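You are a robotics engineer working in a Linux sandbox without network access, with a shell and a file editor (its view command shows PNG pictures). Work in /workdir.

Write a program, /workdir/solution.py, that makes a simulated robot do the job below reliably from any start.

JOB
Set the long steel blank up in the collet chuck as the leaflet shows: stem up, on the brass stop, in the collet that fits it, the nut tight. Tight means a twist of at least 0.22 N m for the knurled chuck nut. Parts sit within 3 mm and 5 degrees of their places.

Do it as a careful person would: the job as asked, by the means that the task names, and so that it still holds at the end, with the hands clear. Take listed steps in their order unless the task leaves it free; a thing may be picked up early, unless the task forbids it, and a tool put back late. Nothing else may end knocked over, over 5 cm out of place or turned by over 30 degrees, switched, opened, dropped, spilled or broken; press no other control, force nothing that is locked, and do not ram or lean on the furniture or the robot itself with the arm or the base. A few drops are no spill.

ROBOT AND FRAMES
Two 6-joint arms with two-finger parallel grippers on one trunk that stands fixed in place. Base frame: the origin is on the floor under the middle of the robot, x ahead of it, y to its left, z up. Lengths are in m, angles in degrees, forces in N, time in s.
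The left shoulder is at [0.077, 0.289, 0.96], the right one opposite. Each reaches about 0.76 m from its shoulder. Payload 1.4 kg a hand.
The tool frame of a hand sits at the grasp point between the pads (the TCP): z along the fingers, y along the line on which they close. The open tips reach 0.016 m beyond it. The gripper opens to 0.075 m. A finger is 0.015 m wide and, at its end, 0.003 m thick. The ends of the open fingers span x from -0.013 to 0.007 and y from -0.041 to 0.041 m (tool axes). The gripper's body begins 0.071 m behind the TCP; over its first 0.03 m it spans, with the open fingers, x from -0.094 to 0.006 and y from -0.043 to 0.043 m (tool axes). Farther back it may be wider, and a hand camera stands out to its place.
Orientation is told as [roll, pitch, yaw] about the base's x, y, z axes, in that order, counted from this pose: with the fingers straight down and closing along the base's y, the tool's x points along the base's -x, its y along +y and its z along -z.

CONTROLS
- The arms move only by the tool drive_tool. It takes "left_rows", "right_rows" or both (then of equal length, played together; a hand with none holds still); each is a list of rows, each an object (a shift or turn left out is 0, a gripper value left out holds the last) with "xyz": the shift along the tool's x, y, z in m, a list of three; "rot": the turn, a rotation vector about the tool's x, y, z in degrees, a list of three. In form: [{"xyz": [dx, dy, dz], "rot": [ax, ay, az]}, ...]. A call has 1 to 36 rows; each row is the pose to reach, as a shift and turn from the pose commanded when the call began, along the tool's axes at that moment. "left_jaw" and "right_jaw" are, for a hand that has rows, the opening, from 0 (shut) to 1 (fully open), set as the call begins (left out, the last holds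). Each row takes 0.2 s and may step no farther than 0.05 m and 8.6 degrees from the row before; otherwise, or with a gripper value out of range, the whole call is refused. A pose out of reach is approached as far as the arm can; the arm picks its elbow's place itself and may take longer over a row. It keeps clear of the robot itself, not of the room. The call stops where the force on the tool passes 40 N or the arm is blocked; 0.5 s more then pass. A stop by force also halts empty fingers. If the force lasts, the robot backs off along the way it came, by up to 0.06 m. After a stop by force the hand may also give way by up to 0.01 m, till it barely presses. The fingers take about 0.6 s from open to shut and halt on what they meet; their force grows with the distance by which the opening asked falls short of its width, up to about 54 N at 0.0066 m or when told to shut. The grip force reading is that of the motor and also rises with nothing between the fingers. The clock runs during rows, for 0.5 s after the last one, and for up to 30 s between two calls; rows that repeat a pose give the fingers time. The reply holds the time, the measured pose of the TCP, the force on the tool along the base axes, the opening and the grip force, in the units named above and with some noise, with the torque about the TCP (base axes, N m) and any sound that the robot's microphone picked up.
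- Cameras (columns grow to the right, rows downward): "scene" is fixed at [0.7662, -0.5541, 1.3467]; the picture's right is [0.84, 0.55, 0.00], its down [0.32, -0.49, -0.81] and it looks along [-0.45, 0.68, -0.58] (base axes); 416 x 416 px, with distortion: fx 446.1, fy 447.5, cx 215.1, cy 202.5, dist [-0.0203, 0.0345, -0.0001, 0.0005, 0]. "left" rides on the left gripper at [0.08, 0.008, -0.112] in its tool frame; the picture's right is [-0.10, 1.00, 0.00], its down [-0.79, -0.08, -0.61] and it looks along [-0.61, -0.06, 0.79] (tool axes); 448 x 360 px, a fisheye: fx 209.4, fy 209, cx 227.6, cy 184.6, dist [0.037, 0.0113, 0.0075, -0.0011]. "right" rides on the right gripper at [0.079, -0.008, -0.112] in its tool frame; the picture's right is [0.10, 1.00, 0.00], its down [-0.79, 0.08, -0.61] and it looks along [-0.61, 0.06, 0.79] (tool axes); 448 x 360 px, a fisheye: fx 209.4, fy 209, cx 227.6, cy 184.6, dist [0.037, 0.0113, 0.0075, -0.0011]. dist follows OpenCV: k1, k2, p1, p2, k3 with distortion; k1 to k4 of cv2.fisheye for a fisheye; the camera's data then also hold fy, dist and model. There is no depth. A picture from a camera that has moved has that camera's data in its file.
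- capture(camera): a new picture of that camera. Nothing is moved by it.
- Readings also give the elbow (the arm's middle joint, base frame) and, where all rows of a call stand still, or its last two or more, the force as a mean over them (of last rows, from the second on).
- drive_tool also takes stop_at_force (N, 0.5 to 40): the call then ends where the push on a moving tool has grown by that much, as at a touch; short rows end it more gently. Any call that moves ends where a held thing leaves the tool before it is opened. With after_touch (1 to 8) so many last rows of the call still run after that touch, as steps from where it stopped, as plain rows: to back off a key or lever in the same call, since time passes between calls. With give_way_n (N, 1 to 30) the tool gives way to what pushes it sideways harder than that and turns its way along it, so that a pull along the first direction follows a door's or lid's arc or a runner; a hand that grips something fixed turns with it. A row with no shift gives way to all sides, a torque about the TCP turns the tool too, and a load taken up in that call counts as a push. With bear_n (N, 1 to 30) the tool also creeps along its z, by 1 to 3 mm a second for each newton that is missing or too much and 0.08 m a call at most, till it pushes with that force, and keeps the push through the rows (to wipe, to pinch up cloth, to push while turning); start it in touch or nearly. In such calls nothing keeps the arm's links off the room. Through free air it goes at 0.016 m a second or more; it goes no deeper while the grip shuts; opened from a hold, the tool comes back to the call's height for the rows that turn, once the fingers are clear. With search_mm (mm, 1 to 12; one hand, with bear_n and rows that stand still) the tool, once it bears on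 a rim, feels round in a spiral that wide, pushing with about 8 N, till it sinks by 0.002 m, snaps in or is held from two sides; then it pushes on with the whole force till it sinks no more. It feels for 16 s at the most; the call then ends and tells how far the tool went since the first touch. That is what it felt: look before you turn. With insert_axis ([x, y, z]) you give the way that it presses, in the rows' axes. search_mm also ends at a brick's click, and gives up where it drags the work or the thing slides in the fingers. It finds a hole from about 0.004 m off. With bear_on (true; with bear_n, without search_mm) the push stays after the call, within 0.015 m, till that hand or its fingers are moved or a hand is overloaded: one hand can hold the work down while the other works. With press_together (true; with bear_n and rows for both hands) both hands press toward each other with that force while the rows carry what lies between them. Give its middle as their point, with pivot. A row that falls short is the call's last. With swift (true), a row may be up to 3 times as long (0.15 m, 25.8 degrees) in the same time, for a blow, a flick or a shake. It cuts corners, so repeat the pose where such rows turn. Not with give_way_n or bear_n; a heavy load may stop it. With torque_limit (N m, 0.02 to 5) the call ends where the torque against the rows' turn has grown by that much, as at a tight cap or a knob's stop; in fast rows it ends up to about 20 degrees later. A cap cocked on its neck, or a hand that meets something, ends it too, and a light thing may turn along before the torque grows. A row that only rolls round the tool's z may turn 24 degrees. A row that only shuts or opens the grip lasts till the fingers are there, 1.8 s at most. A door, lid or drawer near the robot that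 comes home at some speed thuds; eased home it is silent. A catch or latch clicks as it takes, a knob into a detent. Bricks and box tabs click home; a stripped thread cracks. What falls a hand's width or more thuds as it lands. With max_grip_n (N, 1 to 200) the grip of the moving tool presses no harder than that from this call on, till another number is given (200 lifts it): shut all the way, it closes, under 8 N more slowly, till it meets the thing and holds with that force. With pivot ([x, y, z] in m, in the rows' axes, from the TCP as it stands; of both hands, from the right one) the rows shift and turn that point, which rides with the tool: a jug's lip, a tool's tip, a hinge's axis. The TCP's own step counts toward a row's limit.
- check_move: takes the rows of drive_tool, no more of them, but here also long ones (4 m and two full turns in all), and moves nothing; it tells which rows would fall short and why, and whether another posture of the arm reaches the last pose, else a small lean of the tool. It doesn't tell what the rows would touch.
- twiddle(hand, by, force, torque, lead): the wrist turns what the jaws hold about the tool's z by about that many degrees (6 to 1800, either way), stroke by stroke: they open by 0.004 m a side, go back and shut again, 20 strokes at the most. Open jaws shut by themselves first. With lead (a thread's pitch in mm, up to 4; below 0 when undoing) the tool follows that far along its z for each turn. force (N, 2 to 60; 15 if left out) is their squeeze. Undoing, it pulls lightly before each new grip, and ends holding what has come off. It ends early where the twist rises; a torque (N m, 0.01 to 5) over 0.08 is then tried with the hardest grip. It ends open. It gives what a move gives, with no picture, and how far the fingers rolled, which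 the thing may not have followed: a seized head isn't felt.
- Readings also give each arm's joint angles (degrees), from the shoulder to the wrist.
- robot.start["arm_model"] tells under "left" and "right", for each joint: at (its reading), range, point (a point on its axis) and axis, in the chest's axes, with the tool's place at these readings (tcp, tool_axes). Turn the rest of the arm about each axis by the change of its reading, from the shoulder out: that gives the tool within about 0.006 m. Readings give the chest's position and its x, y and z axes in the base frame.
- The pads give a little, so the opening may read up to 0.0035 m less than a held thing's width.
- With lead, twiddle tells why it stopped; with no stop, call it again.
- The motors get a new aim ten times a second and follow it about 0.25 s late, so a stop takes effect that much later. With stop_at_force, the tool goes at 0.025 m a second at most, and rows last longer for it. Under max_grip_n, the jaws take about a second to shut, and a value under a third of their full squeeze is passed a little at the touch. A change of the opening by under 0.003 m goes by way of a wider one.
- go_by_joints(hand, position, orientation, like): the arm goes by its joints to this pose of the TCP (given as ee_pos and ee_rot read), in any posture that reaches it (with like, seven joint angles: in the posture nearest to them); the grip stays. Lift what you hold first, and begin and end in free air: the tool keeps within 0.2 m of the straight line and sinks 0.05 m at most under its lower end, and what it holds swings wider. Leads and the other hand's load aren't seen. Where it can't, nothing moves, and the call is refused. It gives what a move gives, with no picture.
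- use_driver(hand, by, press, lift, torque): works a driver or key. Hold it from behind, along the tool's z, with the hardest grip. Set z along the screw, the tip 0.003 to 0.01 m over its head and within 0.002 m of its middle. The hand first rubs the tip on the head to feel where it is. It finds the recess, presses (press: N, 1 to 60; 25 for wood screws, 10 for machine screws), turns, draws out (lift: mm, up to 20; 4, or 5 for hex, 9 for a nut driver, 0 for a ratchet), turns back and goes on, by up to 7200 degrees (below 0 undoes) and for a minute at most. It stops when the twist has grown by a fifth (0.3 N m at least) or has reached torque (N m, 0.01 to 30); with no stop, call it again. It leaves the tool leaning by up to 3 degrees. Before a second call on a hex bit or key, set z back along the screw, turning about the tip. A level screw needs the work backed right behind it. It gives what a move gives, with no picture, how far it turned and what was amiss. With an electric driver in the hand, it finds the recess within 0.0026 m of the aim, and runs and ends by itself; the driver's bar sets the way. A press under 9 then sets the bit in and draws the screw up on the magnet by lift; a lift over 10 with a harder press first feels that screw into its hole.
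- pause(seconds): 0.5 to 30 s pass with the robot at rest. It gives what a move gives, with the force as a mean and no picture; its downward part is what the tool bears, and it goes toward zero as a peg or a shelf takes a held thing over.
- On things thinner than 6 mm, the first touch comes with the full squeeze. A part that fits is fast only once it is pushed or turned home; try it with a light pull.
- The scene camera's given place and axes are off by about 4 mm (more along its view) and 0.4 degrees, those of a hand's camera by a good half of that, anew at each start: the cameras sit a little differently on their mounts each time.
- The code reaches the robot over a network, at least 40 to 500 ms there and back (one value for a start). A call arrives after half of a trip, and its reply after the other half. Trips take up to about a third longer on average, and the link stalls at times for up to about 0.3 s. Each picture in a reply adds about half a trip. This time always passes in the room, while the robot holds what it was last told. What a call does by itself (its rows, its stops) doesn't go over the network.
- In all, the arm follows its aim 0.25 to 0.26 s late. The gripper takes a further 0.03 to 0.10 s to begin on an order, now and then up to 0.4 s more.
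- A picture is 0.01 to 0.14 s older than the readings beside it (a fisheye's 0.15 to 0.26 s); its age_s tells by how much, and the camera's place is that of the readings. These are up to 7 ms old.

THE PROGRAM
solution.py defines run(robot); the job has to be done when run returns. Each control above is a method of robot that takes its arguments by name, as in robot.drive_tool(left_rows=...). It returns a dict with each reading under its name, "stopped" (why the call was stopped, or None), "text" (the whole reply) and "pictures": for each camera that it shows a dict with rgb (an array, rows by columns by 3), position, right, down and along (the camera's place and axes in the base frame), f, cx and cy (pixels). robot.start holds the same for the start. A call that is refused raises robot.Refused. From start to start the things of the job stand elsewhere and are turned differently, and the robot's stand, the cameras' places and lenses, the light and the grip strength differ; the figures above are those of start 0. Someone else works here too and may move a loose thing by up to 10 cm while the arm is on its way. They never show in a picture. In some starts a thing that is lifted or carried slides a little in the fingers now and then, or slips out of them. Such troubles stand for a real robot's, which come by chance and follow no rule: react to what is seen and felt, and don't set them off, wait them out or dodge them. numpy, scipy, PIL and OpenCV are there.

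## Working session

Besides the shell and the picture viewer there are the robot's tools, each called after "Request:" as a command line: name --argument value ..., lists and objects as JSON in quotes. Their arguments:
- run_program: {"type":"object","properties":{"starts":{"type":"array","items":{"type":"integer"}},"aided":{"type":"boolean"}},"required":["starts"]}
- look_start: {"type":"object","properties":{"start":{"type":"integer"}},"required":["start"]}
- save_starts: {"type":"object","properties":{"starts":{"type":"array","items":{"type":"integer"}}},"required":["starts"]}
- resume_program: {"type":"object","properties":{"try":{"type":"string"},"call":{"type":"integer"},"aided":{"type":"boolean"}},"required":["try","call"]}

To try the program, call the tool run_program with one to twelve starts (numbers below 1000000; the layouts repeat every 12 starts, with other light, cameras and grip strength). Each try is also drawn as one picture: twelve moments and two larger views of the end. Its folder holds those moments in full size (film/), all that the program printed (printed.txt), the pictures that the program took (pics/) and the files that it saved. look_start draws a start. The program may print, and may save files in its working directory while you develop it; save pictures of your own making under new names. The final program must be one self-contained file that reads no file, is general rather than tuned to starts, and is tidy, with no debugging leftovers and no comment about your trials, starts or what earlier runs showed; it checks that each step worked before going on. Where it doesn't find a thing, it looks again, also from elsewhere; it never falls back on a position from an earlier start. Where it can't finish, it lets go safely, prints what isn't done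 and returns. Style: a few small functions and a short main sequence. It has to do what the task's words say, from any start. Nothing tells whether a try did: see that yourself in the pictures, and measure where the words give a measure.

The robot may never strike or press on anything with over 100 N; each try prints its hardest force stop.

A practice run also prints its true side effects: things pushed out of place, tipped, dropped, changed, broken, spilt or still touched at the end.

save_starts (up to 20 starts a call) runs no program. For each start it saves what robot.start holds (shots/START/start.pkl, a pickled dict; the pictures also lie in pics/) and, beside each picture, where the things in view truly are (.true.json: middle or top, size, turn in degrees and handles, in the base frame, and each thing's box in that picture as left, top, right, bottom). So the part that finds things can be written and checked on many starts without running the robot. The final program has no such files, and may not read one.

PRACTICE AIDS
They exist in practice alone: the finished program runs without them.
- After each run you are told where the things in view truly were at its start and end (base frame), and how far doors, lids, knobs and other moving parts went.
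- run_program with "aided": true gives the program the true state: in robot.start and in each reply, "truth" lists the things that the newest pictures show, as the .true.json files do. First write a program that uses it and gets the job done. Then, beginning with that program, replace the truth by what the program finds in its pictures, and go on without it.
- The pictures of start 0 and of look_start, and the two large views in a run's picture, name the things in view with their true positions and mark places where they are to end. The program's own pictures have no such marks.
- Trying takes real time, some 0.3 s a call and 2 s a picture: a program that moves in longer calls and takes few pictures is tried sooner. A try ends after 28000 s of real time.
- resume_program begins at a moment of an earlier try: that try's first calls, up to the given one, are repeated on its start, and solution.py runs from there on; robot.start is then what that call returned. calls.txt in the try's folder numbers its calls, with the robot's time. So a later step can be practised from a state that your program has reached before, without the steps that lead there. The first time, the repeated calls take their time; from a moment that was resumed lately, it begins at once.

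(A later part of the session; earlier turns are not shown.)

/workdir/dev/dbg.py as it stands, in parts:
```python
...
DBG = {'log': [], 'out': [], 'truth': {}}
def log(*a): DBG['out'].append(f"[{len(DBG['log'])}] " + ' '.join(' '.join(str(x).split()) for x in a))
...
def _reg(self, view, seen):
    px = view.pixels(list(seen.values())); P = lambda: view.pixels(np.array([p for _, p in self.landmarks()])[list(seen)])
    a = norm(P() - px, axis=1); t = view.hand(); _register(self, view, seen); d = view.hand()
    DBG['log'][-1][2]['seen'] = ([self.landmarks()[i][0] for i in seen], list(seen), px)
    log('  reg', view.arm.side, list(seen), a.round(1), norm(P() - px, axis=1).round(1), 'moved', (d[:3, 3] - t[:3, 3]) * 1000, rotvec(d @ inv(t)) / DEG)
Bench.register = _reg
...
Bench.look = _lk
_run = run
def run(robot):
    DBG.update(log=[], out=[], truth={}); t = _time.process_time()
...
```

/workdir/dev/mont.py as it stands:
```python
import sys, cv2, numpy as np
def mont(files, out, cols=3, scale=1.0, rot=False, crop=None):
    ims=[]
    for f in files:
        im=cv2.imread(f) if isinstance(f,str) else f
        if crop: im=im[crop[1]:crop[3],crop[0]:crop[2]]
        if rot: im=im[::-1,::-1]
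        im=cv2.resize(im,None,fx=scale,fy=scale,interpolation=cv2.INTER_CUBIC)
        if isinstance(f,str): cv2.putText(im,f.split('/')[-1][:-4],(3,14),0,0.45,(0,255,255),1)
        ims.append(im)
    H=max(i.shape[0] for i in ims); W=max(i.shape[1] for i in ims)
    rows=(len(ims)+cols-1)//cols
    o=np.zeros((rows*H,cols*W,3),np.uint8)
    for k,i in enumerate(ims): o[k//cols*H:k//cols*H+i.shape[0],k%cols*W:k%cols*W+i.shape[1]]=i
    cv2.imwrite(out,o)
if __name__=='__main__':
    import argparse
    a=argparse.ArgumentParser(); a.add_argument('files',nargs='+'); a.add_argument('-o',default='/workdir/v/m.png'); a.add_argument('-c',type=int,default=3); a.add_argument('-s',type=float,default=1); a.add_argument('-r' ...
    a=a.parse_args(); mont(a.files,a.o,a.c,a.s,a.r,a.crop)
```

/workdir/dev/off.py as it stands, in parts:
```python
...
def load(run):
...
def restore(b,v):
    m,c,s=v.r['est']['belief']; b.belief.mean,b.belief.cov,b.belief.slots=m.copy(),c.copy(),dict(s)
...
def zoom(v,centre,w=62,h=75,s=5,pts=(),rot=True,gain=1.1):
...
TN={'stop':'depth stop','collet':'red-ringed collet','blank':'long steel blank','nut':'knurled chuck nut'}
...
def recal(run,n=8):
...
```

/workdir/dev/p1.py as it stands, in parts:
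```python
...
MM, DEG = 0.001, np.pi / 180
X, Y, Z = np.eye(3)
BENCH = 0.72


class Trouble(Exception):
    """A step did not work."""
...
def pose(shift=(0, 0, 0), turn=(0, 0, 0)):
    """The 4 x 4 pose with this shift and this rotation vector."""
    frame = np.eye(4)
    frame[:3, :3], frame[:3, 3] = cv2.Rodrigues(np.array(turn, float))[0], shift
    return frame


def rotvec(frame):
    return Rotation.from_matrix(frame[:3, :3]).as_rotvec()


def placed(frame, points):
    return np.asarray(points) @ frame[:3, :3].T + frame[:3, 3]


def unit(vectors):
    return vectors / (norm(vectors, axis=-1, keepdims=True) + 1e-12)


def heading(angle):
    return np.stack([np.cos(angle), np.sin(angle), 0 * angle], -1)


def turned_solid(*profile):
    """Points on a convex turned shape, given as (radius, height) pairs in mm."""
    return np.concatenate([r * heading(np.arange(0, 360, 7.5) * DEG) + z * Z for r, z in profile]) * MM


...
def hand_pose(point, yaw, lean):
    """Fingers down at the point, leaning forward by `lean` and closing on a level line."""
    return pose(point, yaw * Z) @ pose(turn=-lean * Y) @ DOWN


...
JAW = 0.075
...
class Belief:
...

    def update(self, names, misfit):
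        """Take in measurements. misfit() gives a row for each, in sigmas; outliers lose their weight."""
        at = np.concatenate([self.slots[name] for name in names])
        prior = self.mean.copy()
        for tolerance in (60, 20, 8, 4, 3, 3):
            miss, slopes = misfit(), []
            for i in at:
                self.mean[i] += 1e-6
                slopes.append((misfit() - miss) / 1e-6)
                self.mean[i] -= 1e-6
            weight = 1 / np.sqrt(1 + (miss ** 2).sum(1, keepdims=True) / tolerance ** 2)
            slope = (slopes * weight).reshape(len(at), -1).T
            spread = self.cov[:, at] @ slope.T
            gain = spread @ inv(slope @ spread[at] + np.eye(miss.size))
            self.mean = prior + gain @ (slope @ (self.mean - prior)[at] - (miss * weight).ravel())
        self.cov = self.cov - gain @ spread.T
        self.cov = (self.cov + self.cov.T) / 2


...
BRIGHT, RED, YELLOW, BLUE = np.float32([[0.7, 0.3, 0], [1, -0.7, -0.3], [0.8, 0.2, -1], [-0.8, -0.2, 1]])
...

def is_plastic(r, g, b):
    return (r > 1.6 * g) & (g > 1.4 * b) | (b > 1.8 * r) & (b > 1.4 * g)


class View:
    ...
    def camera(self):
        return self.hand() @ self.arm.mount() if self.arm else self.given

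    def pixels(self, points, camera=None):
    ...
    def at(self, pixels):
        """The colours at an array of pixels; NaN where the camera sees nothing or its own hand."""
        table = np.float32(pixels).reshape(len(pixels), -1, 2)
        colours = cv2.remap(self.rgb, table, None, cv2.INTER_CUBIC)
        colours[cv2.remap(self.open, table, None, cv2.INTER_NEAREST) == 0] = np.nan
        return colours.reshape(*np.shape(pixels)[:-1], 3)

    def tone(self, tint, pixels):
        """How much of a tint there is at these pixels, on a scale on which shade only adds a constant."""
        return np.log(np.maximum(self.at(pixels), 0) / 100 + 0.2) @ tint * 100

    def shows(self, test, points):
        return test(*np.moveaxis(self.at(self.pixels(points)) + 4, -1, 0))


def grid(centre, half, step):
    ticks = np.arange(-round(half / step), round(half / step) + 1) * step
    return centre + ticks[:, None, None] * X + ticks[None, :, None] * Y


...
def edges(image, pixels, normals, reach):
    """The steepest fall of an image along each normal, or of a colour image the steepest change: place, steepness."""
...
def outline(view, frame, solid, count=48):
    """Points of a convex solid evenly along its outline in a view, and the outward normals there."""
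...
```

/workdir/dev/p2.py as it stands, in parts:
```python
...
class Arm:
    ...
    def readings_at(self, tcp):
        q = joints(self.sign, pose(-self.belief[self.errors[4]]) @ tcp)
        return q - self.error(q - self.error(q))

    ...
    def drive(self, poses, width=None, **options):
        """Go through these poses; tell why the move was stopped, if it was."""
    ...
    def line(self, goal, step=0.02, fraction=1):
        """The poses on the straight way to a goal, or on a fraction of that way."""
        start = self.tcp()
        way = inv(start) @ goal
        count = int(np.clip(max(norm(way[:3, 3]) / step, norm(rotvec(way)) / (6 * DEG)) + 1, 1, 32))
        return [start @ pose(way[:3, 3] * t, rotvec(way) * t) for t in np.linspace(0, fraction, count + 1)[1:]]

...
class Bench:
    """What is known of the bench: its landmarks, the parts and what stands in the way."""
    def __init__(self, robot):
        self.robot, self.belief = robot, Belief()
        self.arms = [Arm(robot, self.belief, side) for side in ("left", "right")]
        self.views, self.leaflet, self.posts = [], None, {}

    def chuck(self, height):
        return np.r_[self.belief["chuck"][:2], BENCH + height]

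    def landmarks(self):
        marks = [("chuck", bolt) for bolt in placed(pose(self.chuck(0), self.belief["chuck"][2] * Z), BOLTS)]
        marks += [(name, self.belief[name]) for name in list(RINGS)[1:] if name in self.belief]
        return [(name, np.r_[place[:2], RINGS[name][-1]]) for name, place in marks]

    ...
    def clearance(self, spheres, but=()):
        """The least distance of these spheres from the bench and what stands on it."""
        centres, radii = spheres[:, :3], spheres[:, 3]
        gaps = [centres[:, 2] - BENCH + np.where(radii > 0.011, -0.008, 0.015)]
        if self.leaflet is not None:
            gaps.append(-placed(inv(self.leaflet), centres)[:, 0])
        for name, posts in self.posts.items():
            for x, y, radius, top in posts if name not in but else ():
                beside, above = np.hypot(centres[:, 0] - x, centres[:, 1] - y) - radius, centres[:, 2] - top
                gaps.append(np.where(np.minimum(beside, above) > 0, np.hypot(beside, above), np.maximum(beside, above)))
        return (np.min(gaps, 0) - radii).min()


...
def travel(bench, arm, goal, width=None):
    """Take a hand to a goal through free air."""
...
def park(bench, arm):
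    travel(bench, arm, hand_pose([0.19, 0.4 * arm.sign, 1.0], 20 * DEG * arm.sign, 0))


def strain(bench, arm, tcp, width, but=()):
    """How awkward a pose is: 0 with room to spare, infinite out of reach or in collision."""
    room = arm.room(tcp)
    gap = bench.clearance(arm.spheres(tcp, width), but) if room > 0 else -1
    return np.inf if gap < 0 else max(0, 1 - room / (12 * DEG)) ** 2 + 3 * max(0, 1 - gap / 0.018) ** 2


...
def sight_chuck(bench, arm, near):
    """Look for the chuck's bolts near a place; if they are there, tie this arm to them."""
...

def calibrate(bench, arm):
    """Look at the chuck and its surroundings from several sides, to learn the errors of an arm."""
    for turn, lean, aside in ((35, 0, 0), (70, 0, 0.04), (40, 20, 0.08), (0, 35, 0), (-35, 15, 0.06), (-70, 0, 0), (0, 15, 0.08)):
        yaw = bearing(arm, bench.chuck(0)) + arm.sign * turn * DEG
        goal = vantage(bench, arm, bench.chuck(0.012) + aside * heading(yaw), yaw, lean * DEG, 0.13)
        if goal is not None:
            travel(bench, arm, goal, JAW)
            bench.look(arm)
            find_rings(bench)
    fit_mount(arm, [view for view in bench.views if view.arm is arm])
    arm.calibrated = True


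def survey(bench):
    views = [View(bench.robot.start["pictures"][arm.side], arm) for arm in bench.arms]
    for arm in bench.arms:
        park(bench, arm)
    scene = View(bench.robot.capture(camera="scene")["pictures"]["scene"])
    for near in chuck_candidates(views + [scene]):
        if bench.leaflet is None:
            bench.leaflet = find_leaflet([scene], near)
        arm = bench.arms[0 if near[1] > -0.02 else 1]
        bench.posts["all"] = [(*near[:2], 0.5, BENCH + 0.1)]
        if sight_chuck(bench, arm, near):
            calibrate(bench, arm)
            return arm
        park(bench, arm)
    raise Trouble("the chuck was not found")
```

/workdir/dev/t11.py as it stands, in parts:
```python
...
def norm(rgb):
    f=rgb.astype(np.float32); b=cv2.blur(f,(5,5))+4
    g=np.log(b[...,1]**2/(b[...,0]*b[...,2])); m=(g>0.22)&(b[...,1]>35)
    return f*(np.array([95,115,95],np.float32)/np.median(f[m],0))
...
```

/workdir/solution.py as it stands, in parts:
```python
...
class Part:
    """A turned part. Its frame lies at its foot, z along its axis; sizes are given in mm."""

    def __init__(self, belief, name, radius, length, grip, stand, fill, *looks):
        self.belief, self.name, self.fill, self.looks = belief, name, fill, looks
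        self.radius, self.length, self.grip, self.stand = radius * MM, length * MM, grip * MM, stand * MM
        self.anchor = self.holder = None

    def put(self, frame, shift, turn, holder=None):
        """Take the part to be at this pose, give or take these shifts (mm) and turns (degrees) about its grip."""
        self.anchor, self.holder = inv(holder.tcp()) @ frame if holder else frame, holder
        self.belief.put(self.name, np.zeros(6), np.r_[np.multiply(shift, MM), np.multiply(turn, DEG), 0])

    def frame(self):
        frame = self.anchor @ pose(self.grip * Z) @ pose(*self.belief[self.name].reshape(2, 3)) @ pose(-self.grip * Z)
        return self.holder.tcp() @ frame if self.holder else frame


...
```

View /workdir/v/m.png

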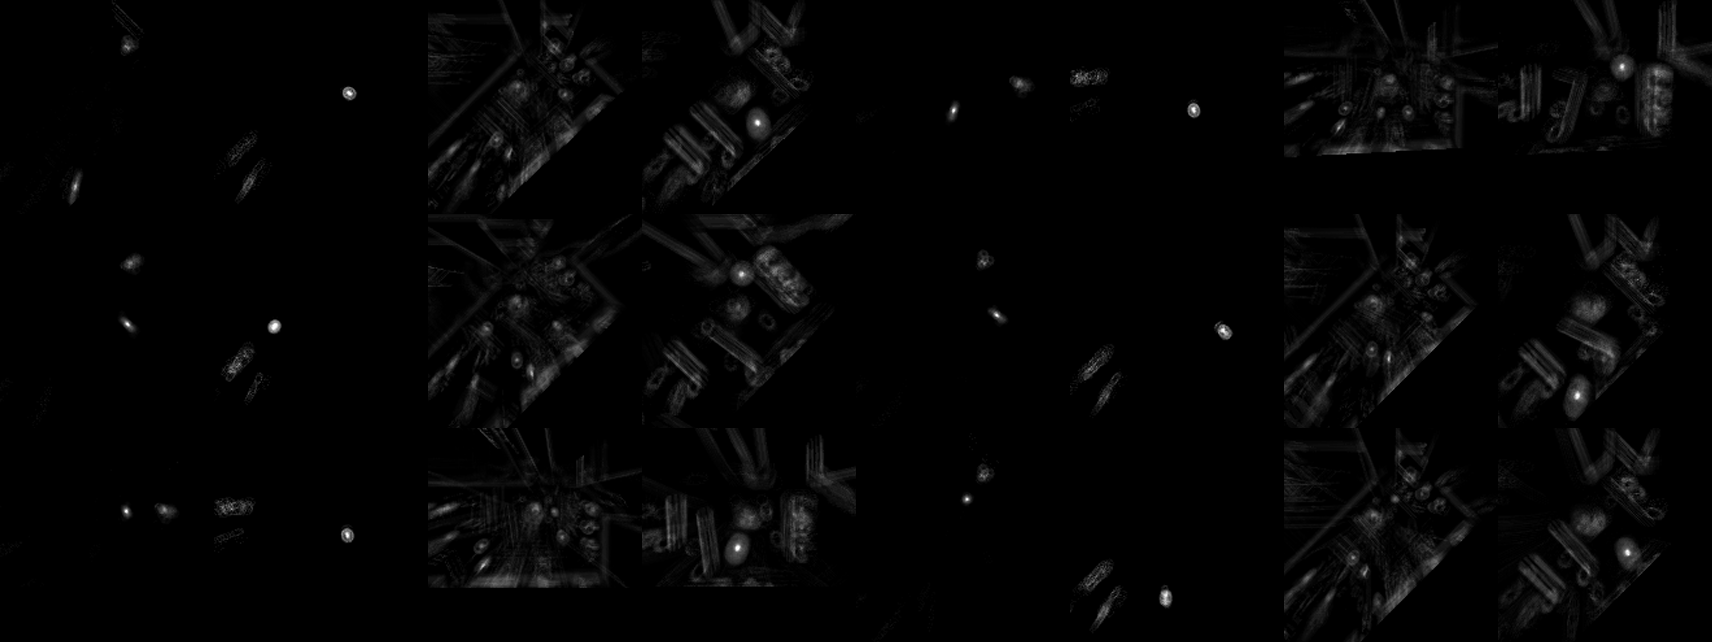

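```bash
cd /workdir/dev; python - <<'E'
s=open('p1.py').read()
s=s.replace('''def is_plastic(''','''def is_grey(r, g, b):
    return (r < 115) & (g < 1.06 * r) & (b < 1.25 * r)


def is_plastic(''')
open('p1.py','w').write(s)
s=open('p2.py').read()
s=s.replace('''        self.views, self.leaflet, self.posts = [], None, {}
''','''        self.views, self.leaflet, self.posts, self.loose = [], None, {}, make_parts(self.belief)
''')
s=s.replace('''        for name, posts in self.posts.items():
''','''        parts = {part.name: part.posts() for part in self.loose if part.anchor is not None and not part.holder}
        for name, posts in {**self.posts, **parts}.items():
''')
s=s.replace('''            calibrate(bench, arm)
            return arm
''','''            calibrate(bench, arm)
            for part in bench.loose:
                spot(bench, bench.views, part)
            bench.posts = find_posts(bench)
            return arm
''')
s=s.replace('''def survey(bench):''','''def find_posts(bench):
    """Upright cylinders (x, y, radius, top) round the chuck, the spare collets and the hose parts."""
    places = grid(bench.chuck(0.035), 0.42, 0.006)
    plastic = sum(view.shows(is_plastic, places) for view in bench.views)
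    seen = sum(view.shows(lambda r, g, b: r == r, places) for view in bench.views)
    hoses = []
    for place in places[(plastic > 0.7 * seen) & (seen > 1) & (placed(inv(bench.leaflet), places)[..., 0] < -0.01)]:
        if all(norm(place[:2] - post[:2]) > 0.01 for post in hoses):
            hoses.append((*place[:2], 0.012, BENCH + 0.068))
    return {"hoses": hoses,
            "chuck": [(*bench.chuck(0)[:2], radius, BENCH + top) for radius, top in ((0.031, 0.032), (0.023, 0.052))],
            "nose": [(*bench.chuck(0)[:2], 0.015, BENCH + MOUTH)],
            "marks": [(x, y, 0.014, z) for _, (x, y, z) in bench.landmarks()]}


def survey(bench):''')
open('p2.py','w').write(s)
s=open('p1.py').read()
s=s.replace("BENCH = 0.72\n","BENCH, MOUTH = 0.72, 0.076\n")
open('p1.py','w').write(s)
E
cat > p3.py <<'E'


# ---------------------------------------------------------------- the parts

class Look:
    """A convex turned piece of a part: its colour, the share of it that has this colour, and what it is seen on."""

    def __init__(self, colour, tint, fill, ground, *profile):
        self.colour, self.tint, self.fill, self.ground, self.solid = colour, tint, fill, ground, turned_solid(*profile)
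        (radius, high), low, round_about = np.max(profile, 0), profile[0][1], heading(np.arange(12) * 30 * DEG)
        heights = np.interp(round_about[:, :1], [-0.7, 0.7], [low, high]) * Z
        self.probes = np.r_[0.7 * radius * round_about + 0.85 * heights + 0.15 * heights.mean(0),
                            (radius + 5) * round_about + heights + 3 * round_about[:, :1] * Z] * MM

    def likeness(self, view, places, axis):
        """For each of these places: how much the view looks like the piece there, and how much is in sight."""
        sight = places - view.camera()[:3, 3]
        side = unit(np.cross(axis, sight))
        axes = np.stack([np.cross(axis, side) * np.sign(sight @ axis)[..., None], side, axis + 0 * side], -2)
        colours = np.moveaxis(view.at(view.pixels(places[..., None, :] + self.probes @ axes)) + 4, -1, 0)
        seen, same, ground = (mask.reshape(*places.shape[:-1], 2, 12).mean(-1).T for mask in
                              (np.isfinite(colours[0]), self.colour(*colours), self.ground(*colours)))
        (inside, outside), ground = same / (seen + 1e-3), ground[1] / (seen[1] + 1e-3)
        like = np.minimum(inside / self.fill, 1) * (1 - outside) ** 2 * np.minimum(0.45 + ground, 1)
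        return like.T, seen.prod(0).T


class Part:
    """A turned part. Its frame lies at its foot, z along its axis; sizes are given in mm."""

    def __init__(self, belief, name, radius, length, grip, stand, *looks):
        self.belief, self.name, self.looks = belief, name, looks
        self.radius, self.length, self.grip, self.stand = radius * MM, length * MM, grip * MM, stand * MM
        self.anchor = self.holder = None

    def put(self, frame, shift, turn, holder=None):
        """Take the part to be at this pose, give or take these shifts (mm) and tilts (degrees) about its grip."""
        self.anchor, self.holder = inv(holder.tcp()) @ frame if holder else frame, holder
        self.belief.put(self.name, np.zeros(6), np.r_[np.multiply(shift, MM), np.multiply(turn, DEG), 0])

    def frame(self):
        frame = self.anchor @ pose(self.grip * Z) @ pose(*self.belief[self.name].reshape(2, 3)) @ pose(-self.grip * Z)
        return self.holder.tcp() @ frame if self.holder else frame

    def posts(self):
        return [(x, y, self.radius, z) for x, y, z in placed(self.frame(), [self.length * Z])]


def make_parts(belief):
    brass = Look(is_brass, YELLOW, 0.9, is_green, (7.5, 0), (8.5, 1), (8.5, 29), (7.5, 30))
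    rings = Look(is_red, RED, 0.35, is_green, (12.3, 26), (12.8, 29.5), (10.2, 36))
    stem = Look(is_black, -BRIGHT, 0.3, lambda r, g, b: g > 55, (2.5, 65), (2.5, 85))
    sleeve = Look(is_white, BRIGHT, 0.55, is_grey, (9.5, 0), (9.5, 15))
    knurl = Look(is_black, -BRIGHT, 0.85, is_green, (21, 0), (21, 21.5), (17, 26))
    return [Part(belief, "stop", 8.5, 30, 24, 0, brass), Part(belief, "collet", 13, 36, 32, 0, rings),
            Part(belief, "blank", 6, 85, 57, 10, stem, sleeve), Part(belief, "nut", 21, 26, 13, 0, knurl)]


def spot(bench, views, part, near=None, reach=0.34, step=3 * MM):
    """Search views for a part that stands on the bench; tell whether it was found."""
    near = bench.chuck(0) + 0.08 * bench.leaflet[:3, 0] if near is None else near
    places = grid(np.r_[near[:2], BENCH + part.stand], reach, step)
    score = 1.0 * (placed(inv(bench.leaflet), places)[..., 0] < 0.005)
    for look in part.looks:
        like, seen = np.transpose([look.likeness(view, places, Z) for view in views], (1, 0, 2, 3))
        score *= ((like * seen).sum(0) / (seen.sum(0) + 0.2 * len(views) ** 0.5)) ** (1 / len(part.looks))
    for _, mark in bench.landmarks()[4:]:
        score *= norm((places - mark)[..., :2], axis=2) > 0.022
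    best = np.unravel_index(cv2.GaussianBlur(score, (0, 0), 0.8).argmax(), score.shape)
    log('spot', part.name, score[best].round(2), (score * (norm(places - places[best], axis=2) > 0.04)).max().round(2), places[best] * 1000)
    if score[best] > 0.4:
        part.put(pose(places[best]), (5, 5, 0.1), (0.3, 0.3))
    return score[best] > 0.4


def fit(bench, view, part, reaches=(6, 3, 2)):
    """Fit a part's outline to a view; tell what share of the outline was found there."""
    belief = bench.belief
    belief.put("swell", np.zeros(2), 0.4)
    prior = belief.mean.copy(), belief.cov
    for reach in reaches:
        rows = []
        for n, look in enumerate(part.looks):
            points, normals = outline(view, part.frame(), look.solid)
            found, steep = edges(lambda at: view.tone(look.tint, at), view.pixels(placed(part.frame(), points)), normals, reach)
            rows.append(np.c_[points, normals, found, np.full(len(found), n)][steep > 8])
        points, normals, found, which = np.split(np.concatenate(rows), [3, 5, 7], axis=1)
        belief.mean, belief.cov = prior[0].copy(), prior[1]
        if len(points) < 10:
            return 0

        def misfit():
            miss = (view.pixels(placed(part.frame(), points)) - found) * normals
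            return (miss.sum(1, keepdims=True) + belief["swell"][which.astype(int)]) / 0.3

        belief.update(view.arm.errors + [part.name, "swell"], misfit, trust=0.3)
    share = (abs(misfit()) < 2.5).sum() / 48 / len(part.looks)
    note_fit(view, part, found, points, share)
    return share
E
cat > p4.py <<'E'


# ---------------------------------------------------------------- handling

PAD = 0.009


def grasp_pose(part, yaw, lean):
    """The pose of the TCP in a part's frame."""
    return hand_pose(part.grip * Z, yaw, lean) @ pose(-PAD * Z)


def opening(part):
    return min(2 * part.radius + 0.02, JAW)


def best_turn(bench, arm, frame, grip, width, but):
    """The least awkward way to turn a grip about the z of a frame: (cost, turned frame)."""
    def cost(turned):
        tcp = turned @ grip
        ease = strain(bench, arm, tcp, width, but)
        if ease < np.inf:
            ease += strain(bench, arm, pose(0.035 * Z) @ tcp, width, but) + norm(arm.readings_at(tcp)[4:]) ** 2 / 4
        return ease

    options = [frame @ pose(turn=angle * DEG * Z) for angle in range(0, 360, 10)]
    return min(((cost(turned), turned) for turned in options), key=lambda option: option[0])


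def plan_grasp(bench, part, seat):
    """The arm and the grip, in the part's frame, that serve best both to take the part and to seat it."""
    options = []
    for arm in bench.arms:
        for lean in np.arange(0, 56, 5) * DEG:
            grip = grasp_pose(part, 0, lean)
            take, turned = best_turn(bench, arm, part.frame(), grip, opening(part), [part.name])
            if take < np.inf:
                give, _ = best_turn(bench, arm, pose(bench.chuck(seat)), grip, opening(part), [part.name, "nose"])
                cost = take + give + lean / (15 * DEG) + (0 if arm.calibrated else 1.5)
                options.append((cost, arm, inv(part.frame()) @ turned @ grip, lean, take, give))
    best = min(options, key=lambda option: option[0], default=[np.inf])
    if best[0] == np.inf:
        raise Trouble(f"the {part.name} is out of reach")
    log('plan', part.name, best[1].side, round(best[3] / DEG), np.array(best[4:]), best[1].readings_at(part.frame() @ best[2]) / DEG)
    return best[1:3]


def use(bench, arm):
    """Make an arm the working one."""
    for other in bench.arms:
        if other is not arm and other.tcp()[0, 3] > 0.21:
            park(bench, other)
    if not arm.calibrated:
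        if not sight_chuck(bench, arm, bench.chuck(0.012)):
            raise Trouble(f"the {arm.side} hand does not see the chuck")
        calibrate(bench, arm)


def settle(bench, arm, part, miss, tolerance, tries=4):
    """Look and shift the hand until miss(), the way that it has still to go, is short enough."""
    for attempt in range(tries):
        share = fit(bench, bench.look(arm), part)
        log('   miss', miss() * 1000)
        if norm(miss() * [1, 1, 0.5]) < tolerance or attempt == tries - 1:
            return share
        arm.drive(arm.line(pose(miss()) @ arm.tcp(), 0.003))


def pick(bench, part, seat):
    arm, grip = plan_grasp(bench, part, seat)
    use(bench, arm)
    travel(bench, arm, pose(0.015 * Z) @ part.frame() @ grip @ pose(-0.03 * Z), opening(part))
    view = bench.look(arm)
    if not spot(bench, [view], part, part.frame()[:3, 3], 0.11, 1.5 * MM) or fit(bench, view, part) < 0.25:
        raise Trouble(f"the {part.name} is not where it was")
    arm.drive(arm.line(part.frame() @ grip @ pose(-0.015 * Z), 0.008))
    fit(bench, bench.look(arm), part)
    arm.drive(arm.line(part.frame() @ grip, 0.005))
    settle(bench, arm, part, lambda: (part.frame() @ grip - arm.tcp())[:3, 3], 1 * MM)
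    arm.drive([arm.tcp()] * 2, 0, max_grip_n=40)
    log('width', arm.width * 1000)
    held = inv(arm.tcp()) @ part.frame()
    centre, lean = placed(held, part.grip * Z) * [1, 0, 1], np.arctan2(held[0, 2], held[2, 2])
    part.put(arm.tcp() @ pose(centre, lean * Y) @ pose(-part.grip * Z), (0.7, 0.2, 1), (0.3, 1), arm)
    part.looks = part.looks[:1]
    arm.load = np.array([np.r_[placed(part.anchor, z * Z), part.radius] for z in np.linspace(part.radius / 2, part.length / 2, 3)])
    arm.drive(arm.line(pose(0.025 * Z) @ arm.tcp(), 0.005))
    fit(bench, bench.look(arm), part)
    return arm


def hover(bench, arm, part, height):
    """Hold a part upright over the chuck, its foot at this height."""
    grip = inv(part.frame()) @ arm.tcp()
    _, turned = best_turn(bench, arm, pose(bench.chuck(height - 0.02)), grip, opening(part), ["nose", "chuck"])
    travel(bench, arm, pose(0.035 * Z) @ turned @ grip)
    fit(bench, bench.look(arm), part)
    arm.drive(arm.line(pose(0.02 * Z) @ turned @ inv(part.frame()) @ arm.tcp(), 0.005))
    settle(bench, arm, part, lambda: bench.chuck(height) - part.frame()[:3, 3], 0.7 * MM)


def lower(bench, arm, part, height):
    stopped = arm.drive(arm.line(pose(bench.chuck(height) - part.frame()[:3, 3]) @ arm.tcp(), 0.003), stop_at_force=7)
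    log('lower', stopped, (part.frame()[:3, 3] - bench.chuck(0)) * 1000, arm.force)
    return stopped


def release(bench, arm, part):
    arm.drive([arm.tcp()] * 2, 2 * part.radius + 0.012)
    bench.loose.remove(part)
    part.holder, arm.load = None, np.zeros((0, 4))
    bench.look(arm)
    arm.drive(arm.line(pose(0.015 * Z) @ arm.tcp() @ pose(-0.03 * Z), 0.008))
    bench.look(arm)
    log_truth()


def run(robot):
    bench = Bench(robot)
    survey(bench)
    log(len(bench.posts['hoses']))
    stop, collet, blank, nut = bench.loose
    for part, height in ((stop, MOUTH - 0.013), (collet, MOUTH - 0.021)):
        arm = pick(bench, part, MOUTH - 0.01)
        hover(bench, arm, part, MOUTH + 0.006)
        lower(bench, arm, part, height)
        fit(bench, bench.look(arm), part)
        release(bench, arm, part)
    arm = pick(bench, blank, MOUTH)
    hover(bench, arm, blank, MOUTH + 0.02)
E
python - <<'E'
s=open('p1.py').read()
s=s.replace("def update(self, names, misfit):","def update(self, names, misfit, trust=1):").replace("weight = 1 / np.sqrt(1 +","weight = trust / np.sqrt(1 +")
open('p1.py','w').write(s)
s=open('dbg.py').read()
s=s.replace('''_run = run
''','''TN = {'stop': 'depth stop', 'collet': 'red-ringed collet', 'blank': 'long steel blank', 'nut': 'knurled chuck nut'}
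def tr(n):
    t = DBG['truth'].get(TN[n]); return t and f"{n}:{np.round(np.array(t['centre']) * 1000)} tilt {t['tilt']} yaw {t['yaw']}"
def log_truth(): log('truth', *[tr(n) for n in TN])
def note_fit(view, part, found, points, share):
    f = part.frame(); DBG['log'][-1][2].setdefault('fits', []).append((part.name, f, found, view.pixels(placed(f, points)), view.pixels(placed(f, part.length / 2 * Z)), share))
    log('  fit', part.name, round(share, 2), 'mid', (placed(f, part.length / 2 * Z) * 1000).round(1), 'axis', (f[:2, 2] / DEG).round(1), 'd', (part.belief[part.name][:5] / [MM, MM, MM, DEG, DEG]).round(1), 'swell', part.belief['swell'].round(1), tr(part.name))
_run = run
''')
s=s.replace("""log('  reg', view.arm.side, list(seen), a.round(1), norm(P() - px, axis=1).round(1), 'moved', (d[:3, 3] - t[:3, 3]) * 1000, rotvec(d @ inv(t)) / DEG)""","""log('  reg', view.arm.side[0], ''.join(map(str, seen)), a.max().round(1), norm(P() - px, axis=1).max().round(1), ((d[:3, 3] - t[:3, 3]) * 1000).round(1))""")
open('dbg.py','w').write(s)
E
echo 'cd /workdir/dev; cat p1.py p2.py p3.py p4.py dbg.py > ../solution.py' > b.sh; sh b.sh
cat > t18.py <<'E'
from off import *
import time
for run in ('009_start3','009_start4','009_start6','009_start10','010_start11','011_start8'):
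    b,V,L=recal(run); S.DBG['out']=[]; t=time.time()
    for part in b.loose: spot(b,b.views,part)
    b.posts=find_posts(b); print(run,len(b.posts['hoses']),time.time()-t)
    for part in b.loose:
        try: plan_grasp(b,part,MOUTH if part.name!='nut' else .11)
        except Trouble as e: print(e)
    print('\n'.join(S.DBG['out']),time.time()-t)
E
python t18.py
```

```text
009_start3 33 4.4670250415802
[1] spot stop 0.68 0.39 [697.75 -37.06 720. ]
[1] spot collet 0.88 0.24 [412.75 148.94 720. ]
[1] spot blank 0.68 0.58 [598.75 -16.06 730. ]
[1] spot nut 0.92 0.43 [502.75 88.94 720. ]
[1] plan stop right 50 [0.42 0. ] [22.84 81.99 34.27 12.76 -2.21 -1.83]
[1] plan collet left 0 [0. 0.] [-23.47 47.06 89.05 43.19 -1.03 3.71]
[1] plan blank left 35 [0. 0.] [-31.11 68.84 42.83 32.28 -0.81 1.27]
[1] plan nut left 0 [0.12 0.09] [-29.53 73.77 40.8 64.65 -1.03 -40.24] 7.406487941741943
009_start4 38 4.14032244682312
[1] spot stop 0.88 0.25 [576.51 99.47 720. ]
[1] spot collet 0.93 0.4 [573.51 180.47 720. ]
[1] spot blank 0.75 0.41 [630.51 -29.53 730. ]
[1] spot nut 0.77 0.46 [441.51 180.47 720. ]
[1] plan stop left 20 [0. 0.] [-21.59 69.48 47.58 44.75 1.54 -0.24]
[1] plan collet left 15 [0. 0.] [-13.5 66.65 50.72 49.49 1.93 1.64]
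[1] plan blank left 45 [0. 0.] [-30.28 70.85 44.57 21.28 1.12 -1.49]
[1] plan nut left 10 [0.04 0. ] [-18.48 44.96 98.29 29.48 -2.67 -22.97] 6.590521335601807
009_start6 29 4.199128150939941
[1] spot stop 0.93 0.35 [411.8 440.7 720. ]
[1] spot collet 0.93 0.27 [417.8 236.7 720. ]
[1] spot blank 0.74 0.44 [561.8 368.7 730. ]
[1] spot nut 0.74 0.45 [258.8 353.7 720. ]
[1] plan stop left 0 [0. 0.] [22.07 47.94 90.04 39.78 0.12 1.31]
[1] plan collet left 0 [0. 0.] [-9.65 43.88 95.63 38.27 0.12 3.03]
[1] plan blank left 0 [0.46 0. ] [ 3.39 68.3 39.68 69.62 0.12 -70. ]
[1] plan nut left 5 [0.09 0. ] [ 12.88 19.74 145.93 7.67 -1.85 -19.42] 7.269018173217773
009_start10 28 4.238562345504761
[1] spot stop 0.88 0.36 [439.08 169.12 720. ]
[1] spot collet 0.8 0.3 [484.08 205.12 720. ]
[1] spot blank 0.73 0.5 [574.08 58.12 730. ]
[1] spot nut 0.86 0.44 [685.08 -19.88 720. ]
[1] plan stop left 0 [0.01 0.03] [-20.99 51.29 83.37 47.31 -1.46 -13.81]
[1] plan collet left 0 [0.2 0.08] [-14.98 57.34 69.47 55.12 -1.46 -19.82]
[1] plan blank left 25 [0. 0.] [-24.85 62.79 51.63 42.3 -3.77 0.56]
[1] plan nut right 50 [1.87 0. ] [24.9 81.1 38.71 9.3 -3.8 -3.15] 6.688789129257202
010_start11 35 4.46018648147583
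[1] spot stop 0.92 0.29 [479.73 142.21 720. ]
[1] spot collet 0.92 0.2 [554.73 163.21 720. ]
[1] spot blank 0.81 0.54 [647.73 -76.79 730. ]
[1] spot nut 0.88 0.36 [593.73 46.21 720. ]
[1] plan stop left 0 [1.45 0.18] [-16.78 58.75 68.56 50.76 -1.12 48.47]
[1] plan collet left 10 [0. 0.] [-15.82 68.28 46.7 52.92 -1.88 -2.42]
[1] plan blank left 55 [0. 0.] [-33.46 74.49 43.25 4.95 1.6 3.76]
[1] plan nut left 25 [0.18 0. ] [-24.8 77.36 34.61 41.58 -7.63 -12.12] 7.096979141235352
011_start8 26 4.361050367355347
[1] spot stop 0.9 0.36 [337.36 68.77 720. ]
[1] spot collet 0.8 0.28 [634.36 20.77 720. ]
[1] spot blank 0.69 0.5 [565.36 -24.23 730. ]
[1] spot nut 0.83 0.42 [499.36 125.77 720. ]
[1] plan stop left 0 [0.09 0. ] [-41.62 43.98 96.62 38.53 0.95 -10.26]
[1] plan collet left 40 [0. 0.] [-26. 70.89 48.54 19.38 -2.03 -4.81]
[1] plan blank left 30 [0. 0.] [-33.58 67.02 43.81 37.95 2.47 1.3 ]
[1] plan nut left 0 [0. 0.13] [-22.14 71.36 45.01 62.63 0.95 0.26] 7.660301208496094
```

```bash
cd /workdir/dev; sed -i 's/"nut", 21, 26, 13, 0/"nut", 21, 26, 16, 0/' p3.py; sh b.sh
cat > fits.py <<'E'
# montage of the fits of a run: fits.py RUN [first [last [half-size [cols [step]]]]]
from off import *
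a=[int(x) for x in sys.argv[2:]]; lo,hi,h,cols,st=a+[0,9999,50,6,1][len(a):]
b,V,L=load(sys.argv[1]); tiles=[]; c=None
for v in V:
    if not lo<=v.i<=hi or v.arm is None: continue
    F=v.r.get('fits',[])
    if F: c=F[-1][4]
    elif c is None and lo==0: continue
    elif 'est' in v.r: restore(b,v); c=v.pixels(b.chuck(.08),v.r['est']['hand']@v.r['est']['mount'])
    else: continue
    t=zoom(v,np.clip(c,0,440),h,h,min(8,950/h/cols),pts=[F[-1][2],F[-1][3]] if F else [],gain=1.3); cv2.putText(t,f"{v.i}"+(f" {F[-1][5]:.2f}" if F else ''),(2,14),0,.5,(0,255,255)); tiles.append(t)
mont(tiles[::st],'/workdir/v/m.png',cols,1)
E
```

```text
(no output)
```

Request:
run_program --starts '[10]' --aided true

```text
start 10: the program ran to its end; ended at 73 s after 43 calls; force stops 0; side effects: none; picture: runs/012_start10/film.png
truly, at the start (base frame, m): depth stop middle [0.43, 0.167, 0.735], turned -132.0 degrees; red-ringed collet middle [0.479, 0.205, 0.738], turned -130.0 degrees; long steel blank middle [0.563, 0.055, 0.772], turned -25.0 degrees; knurled chuck nut middle [0.679, -0.024, 0.733], turned -113.0 degrees; yellow-ringed collet middle [0.277, 0.117, 0.748], turned -45.0 degrees; collet board middle [0.32, 0.16, 0.729], turned -45.0 degrees; blue-ringed collet middle [0.364, 0.204, 0.748], turned -45.0 degrees; chuck parts board middle [0.535, -0.004, 0.732], turned -25.0 degrees; round nozzle middle [0.574, -0.185, 0.746], turned -45.0 degrees; coolant valve fitting middle [0.634, -0.125, 0.759], turned -45.0 degrees
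truly, at the end (base frame, m): depth stop middle [0.472, 0.168, 0.728], turned -81.0 degrees; red-ringed collet middle [0.479, 0.205, 0.738], turned -130.0 degrees; long steel blank middle [0.563, 0.055, 0.772], turned -25.0 degrees; knurled chuck nut middle [0.679, -0.024, 0.733], turned -113.0 degrees; blue-ringed collet middle [0.364, 0.204, 0.748], turned -45.0 degrees; collet board middle [0.32, 0.16, 0.729], turned -45.0 degrees; yellow-ringed collet middle [0.277, 0.117, 0.748], turned -45.0 degrees; collet chuck leaflet middle [0.601, 0.215, 0.867], turned -45.0 degrees; chuck parts board middle [0.535, -0.004, 0.732], turned -25.0 degrees; coolant valve fitting middle [0.634, -0.125, 0.759], turned -45.0 degrees; round nozzle middle [0.574, -0.185, 0.746], turned -45.0 degrees; hose board middle [0.631, -0.179, 0.73], turned -45.0 degrees; short hose piece middle [0.689, -0.173, 0.751], turned -45.0 degrees; two-way branch middle [0.625, -0.236, 0.752], turned -45.0 degrees
CRASH Trouble('the arm was stopped on its way: stopped in row 8 (left hand): the held thing left the tool; the commanded pose is now the measured one')
```

```bash
cd /workdir/dev; grep -v '^ ' ../runs/012_start10/out.txt | cut -c1-220; python fits.py 012_start10 0 999 60 5
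```

```text
[8] reg l 0123 23.0 0.3 [15. -3.5 2.8]
[11] reg l 0123 3.3 0.2 [-1.7 -0.1 1.4]
[14] reg l 0123 3.9 0.3 [-3.9 0.7 0.5]
[17] reg l 136 1.2 0.1 [ 0.6 1.6 -0.2]
[20] reg l 013 1.0 0.5 [ 0.9 -0.1 -0.2]
[23] reg l 01236 2.2 0.5 [1.4 1. 0.2]
[26] reg l 012356 7.7 0.4 [-2.7 -1.6 -0.8]
[29] reg l 0126 1.3 0.5 [-0.1 0.6 -0.4]
[29] spot stop 0.88 0.38 [437.56 167.89 720. ]
[29] spot collet 0.81 0.25 [482.56 203.89 720. ]
[29] spot blank 0.69 0.47 [569.56 56.89 730. ]
[29] spot nut 0.87 0.46 [683.56 -24.11 720. ]
[29] 28
[29] plan stop left 0 [0.01 0. ] [-21.13 51.24 83.51 47.26 -1.21 -13.68]
[32] reg l 0345 13.3 0.5 [-0.7 -3.7 1.4]
[32] spot stop 0.83 0.0 [436.06 164.89 720. ]
[32] fit stop 0.96 mid [435.1 165.1 735. ] axis [-0.1 0. ] d [-0.9 0.2 -0. -0. -0.1] swell [-1.2 0. ] stop:[430. 167. 735.] tilt 0 yaw -132.0
[35] reg l 0345 2.4 0.3 [-0.3 -1. 0.5]
[35] fit stop 0.81 mid [435.1 165.3 735. ] axis [-0.2 0.1] d [-1. 0.4 -0. -0.1 -0.2] swell [-1.3 0. ] stop:[430. 167. 735.] tilt 0 yaw -132.0
[38] reg l 0345 1.4 0.2 [-0.4 -0.5 0.3]
[38] fit stop 0.81 mid [435. 165.4 735. ] axis [-0.3 0.1] d [-1.1 0.5 -0. -0.1 -0.3] swell [-1.3 0. ] stop:[430. 167. 735.] tilt 0 yaw -132.0
[38] miss [0.48 0.27 0.1 ]
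[39] width 15.5
[42] reg l 0345 0.6 0.2 [ 0.2 -0. -0.1]
[42] fit stop 0.5 mid [435.4 165.3 757.5] axis [-1.2 0.6] d [ 0.4 -0. -0.4 -0. -1.1] swell [-1.1 0. ] stop:[431. 166. 758.] tilt 0 yaw -132.0
[43] ! drive_tool stopped in row 8 (left hand): the held thing left the tool; the commanded pose is now the measured one ['stopped in row 8 (left hand): the held thing left the tool; the commanded pose is now the measure
Traceback (most recent call last):
<run_path>.Trouble: the arm was stopped on its way: stopped in row 8 (left hand): the held thing left the tool; the commanded pose is now the measured one

[43] cpu 9.932059047
```

View /workdir/v/m.png

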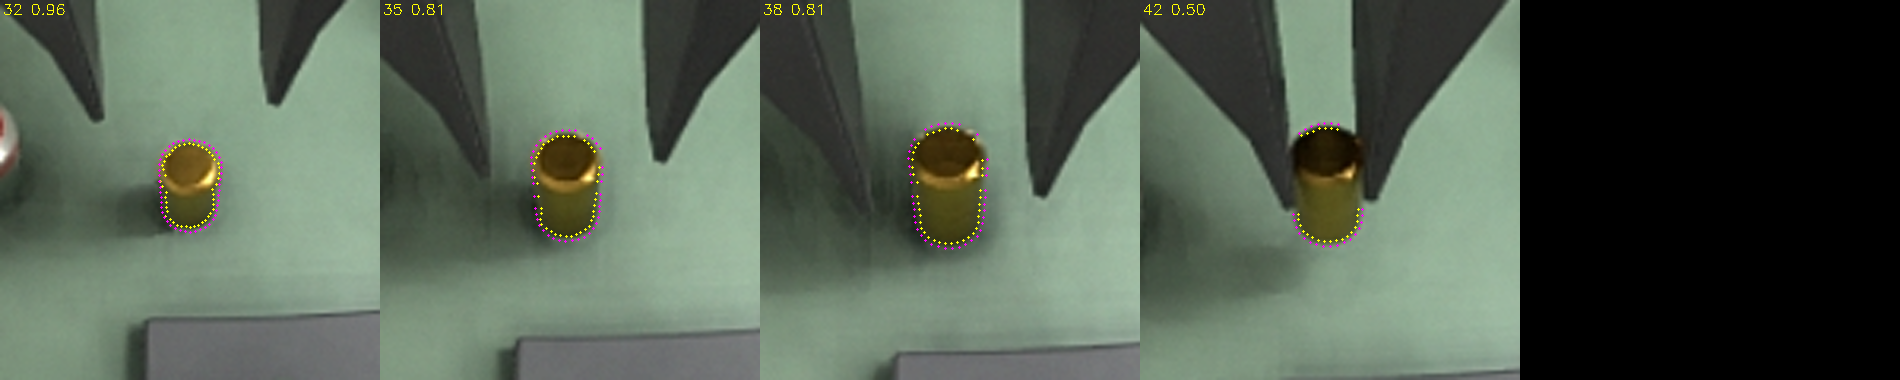

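Request:
run_program --starts '[22,6]' --aided true

```text
start 22: the program ran to its end; ended at 76 s after 45 calls; force stops 0; side effects: none; picture: runs/013_start22/film.png
truly, at the start (base frame, m): depth stop middle [0.43, 0.167, 0.735], turned -132.0 degrees; red-ringed collet middle [0.479, 0.205, 0.738], turned -130.0 degrees; long steel blank middle [0.563, 0.055, 0.772], turned -25.0 degrees; knurled chuck nut middle [0.679, -0.024, 0.733], turned -113.0 degrees; blue-ringed collet middle [0.364, 0.204, 0.748], turned -45.0 degrees; collet board middle [0.32, 0.16, 0.729], turned -45.0 degrees; round nozzle middle [0.574, -0.185, 0.746], turned -45.0 degrees; two-way branch middle [0.625, -0.236, 0.752], turned -45.0 degrees; yellow-ringed collet middle [0.277, 0.117, 0.748], turned -45.0 degrees
truly, at the end (base frame, m): depth stop middle [0.412, 0.155, 0.728], turned -64.0 degrees; red-ringed collet middle [0.479, 0.205, 0.738], turned -130.0 degrees; long steel blank middle [0.563, 0.055, 0.772], turned -25.0 degrees; knurled chuck nut middle [0.679, -0.024, 0.733], turned -113.0 degrees; blue-ringed collet middle [0.364, 0.204, 0.748], turned -45.0 degrees; collet board middle [0.32, 0.16, 0.729], turned -45.0 degrees; yellow-ringed collet middle [0.277, 0.117, 0.748], turned -45.0 degrees; collet chuck leaflet middle [0.601, 0.215, 0.867], turned -45.0 degrees; chuck parts board middle [0.535, -0.004, 0.732], turned -25.0 degrees; coolant valve fitting middle [0.634, -0.125, 0.759], turned -45.0 degrees; round nozzle middle [0.574, -0.185, 0.746], turned -45.0 degrees; hose board middle [0.631, -0.179, 0.73], turned -45.0 degrees; short hose piece middle [0.689, -0.173, 0.751], turned -45.0 degrees; two-way branch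 middle [0.625, -0.236, 0.752], turned -45.0 degrees
CRASH Trouble('the arm was stopped on its way: stopped in row 1 (left hand): the held thing left the tool; the commanded pose is now the measured one')

start 6: the program ran to its end; ended at 232 s after 135 calls; force stops 0; side effects: cc blank is still touched; picture: runs/013_start6/film.png
truly, at the start (base frame, m): depth stop middle [0.423, 0.444, 0.735], turned 109.0 degrees; red-ringed collet middle [0.427, 0.238, 0.738], turned -17.0 degrees; long steel blank middle [0.573, 0.371, 0.772], turned -38.0 degrees; knurled chuck nut middle [0.266, 0.356, 0.733], turned -50.0 degrees; yellow-ringed collet middle [0.241, 0.435, 0.748], turned -45.0 degrees; collet board middle [0.285, 0.479, 0.729], turned -45.0 degrees; round nozzle middle [0.539, 0.133, 0.746], turned -45.0 degrees; blue-ringed collet middle [0.329, 0.523, 0.748], turned -45.0 degrees; two-way branch middle [0.59, 0.082, 0.752], turned -45.0 degrees; chuck parts board middle [0.533, 0.319, 0.732], turned -38.0 degrees; hose board middle [0.596, 0.139, 0.73], turned -45.0 degrees; coolant valve fitting middle [0.599, 0.193, 0.759], turned -45.0 degrees; collet chuck leaflet middle [0.565, 0.533, 0.867], turned -45.0 degrees; short hose piece middle [0.653, 0.146, 0.751], turned -45.0 degrees
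truly, at the end (base frame, m): red-ringed collet middle [0.36, 0.327, 0.788], turned -9.0 degrees; long steel blank middle [0.36, 0.326, 0.86], turned 33.0 degrees; knurled chuck nut middle [0.266, 0.356, 0.733], turned -50.0 degrees; yellow-ringed collet middle [0.241, 0.435, 0.748], turned -45.0 degrees; collet board middle [0.285, 0.479, 0.729], turned -45.0 degrees; chuck parts board middle [0.534, 0.319, 0.732], turned -38.0 degrees; blue-ringed collet middle [0.329, 0.523, 0.748], turned -45.0 degrees; collet chuck leaflet middle [0.565, 0.533, 0.867], turned -45.0 degrees; round nozzle middle [0.539, 0.133, 0.746], turned -45.0 degrees; coolant valve fitting middle [0.599, 0.193, 0.759], turned -45.0 degrees; hose board middle [0.596, 0.139, 0.73], turned -45.0 degrees; two-way branch middle [0.59, 0.082, 0.752], turned -45.0 degrees; short hose piece middle [0.653, 0.146, 0.751], turned -45.0 degrees
```

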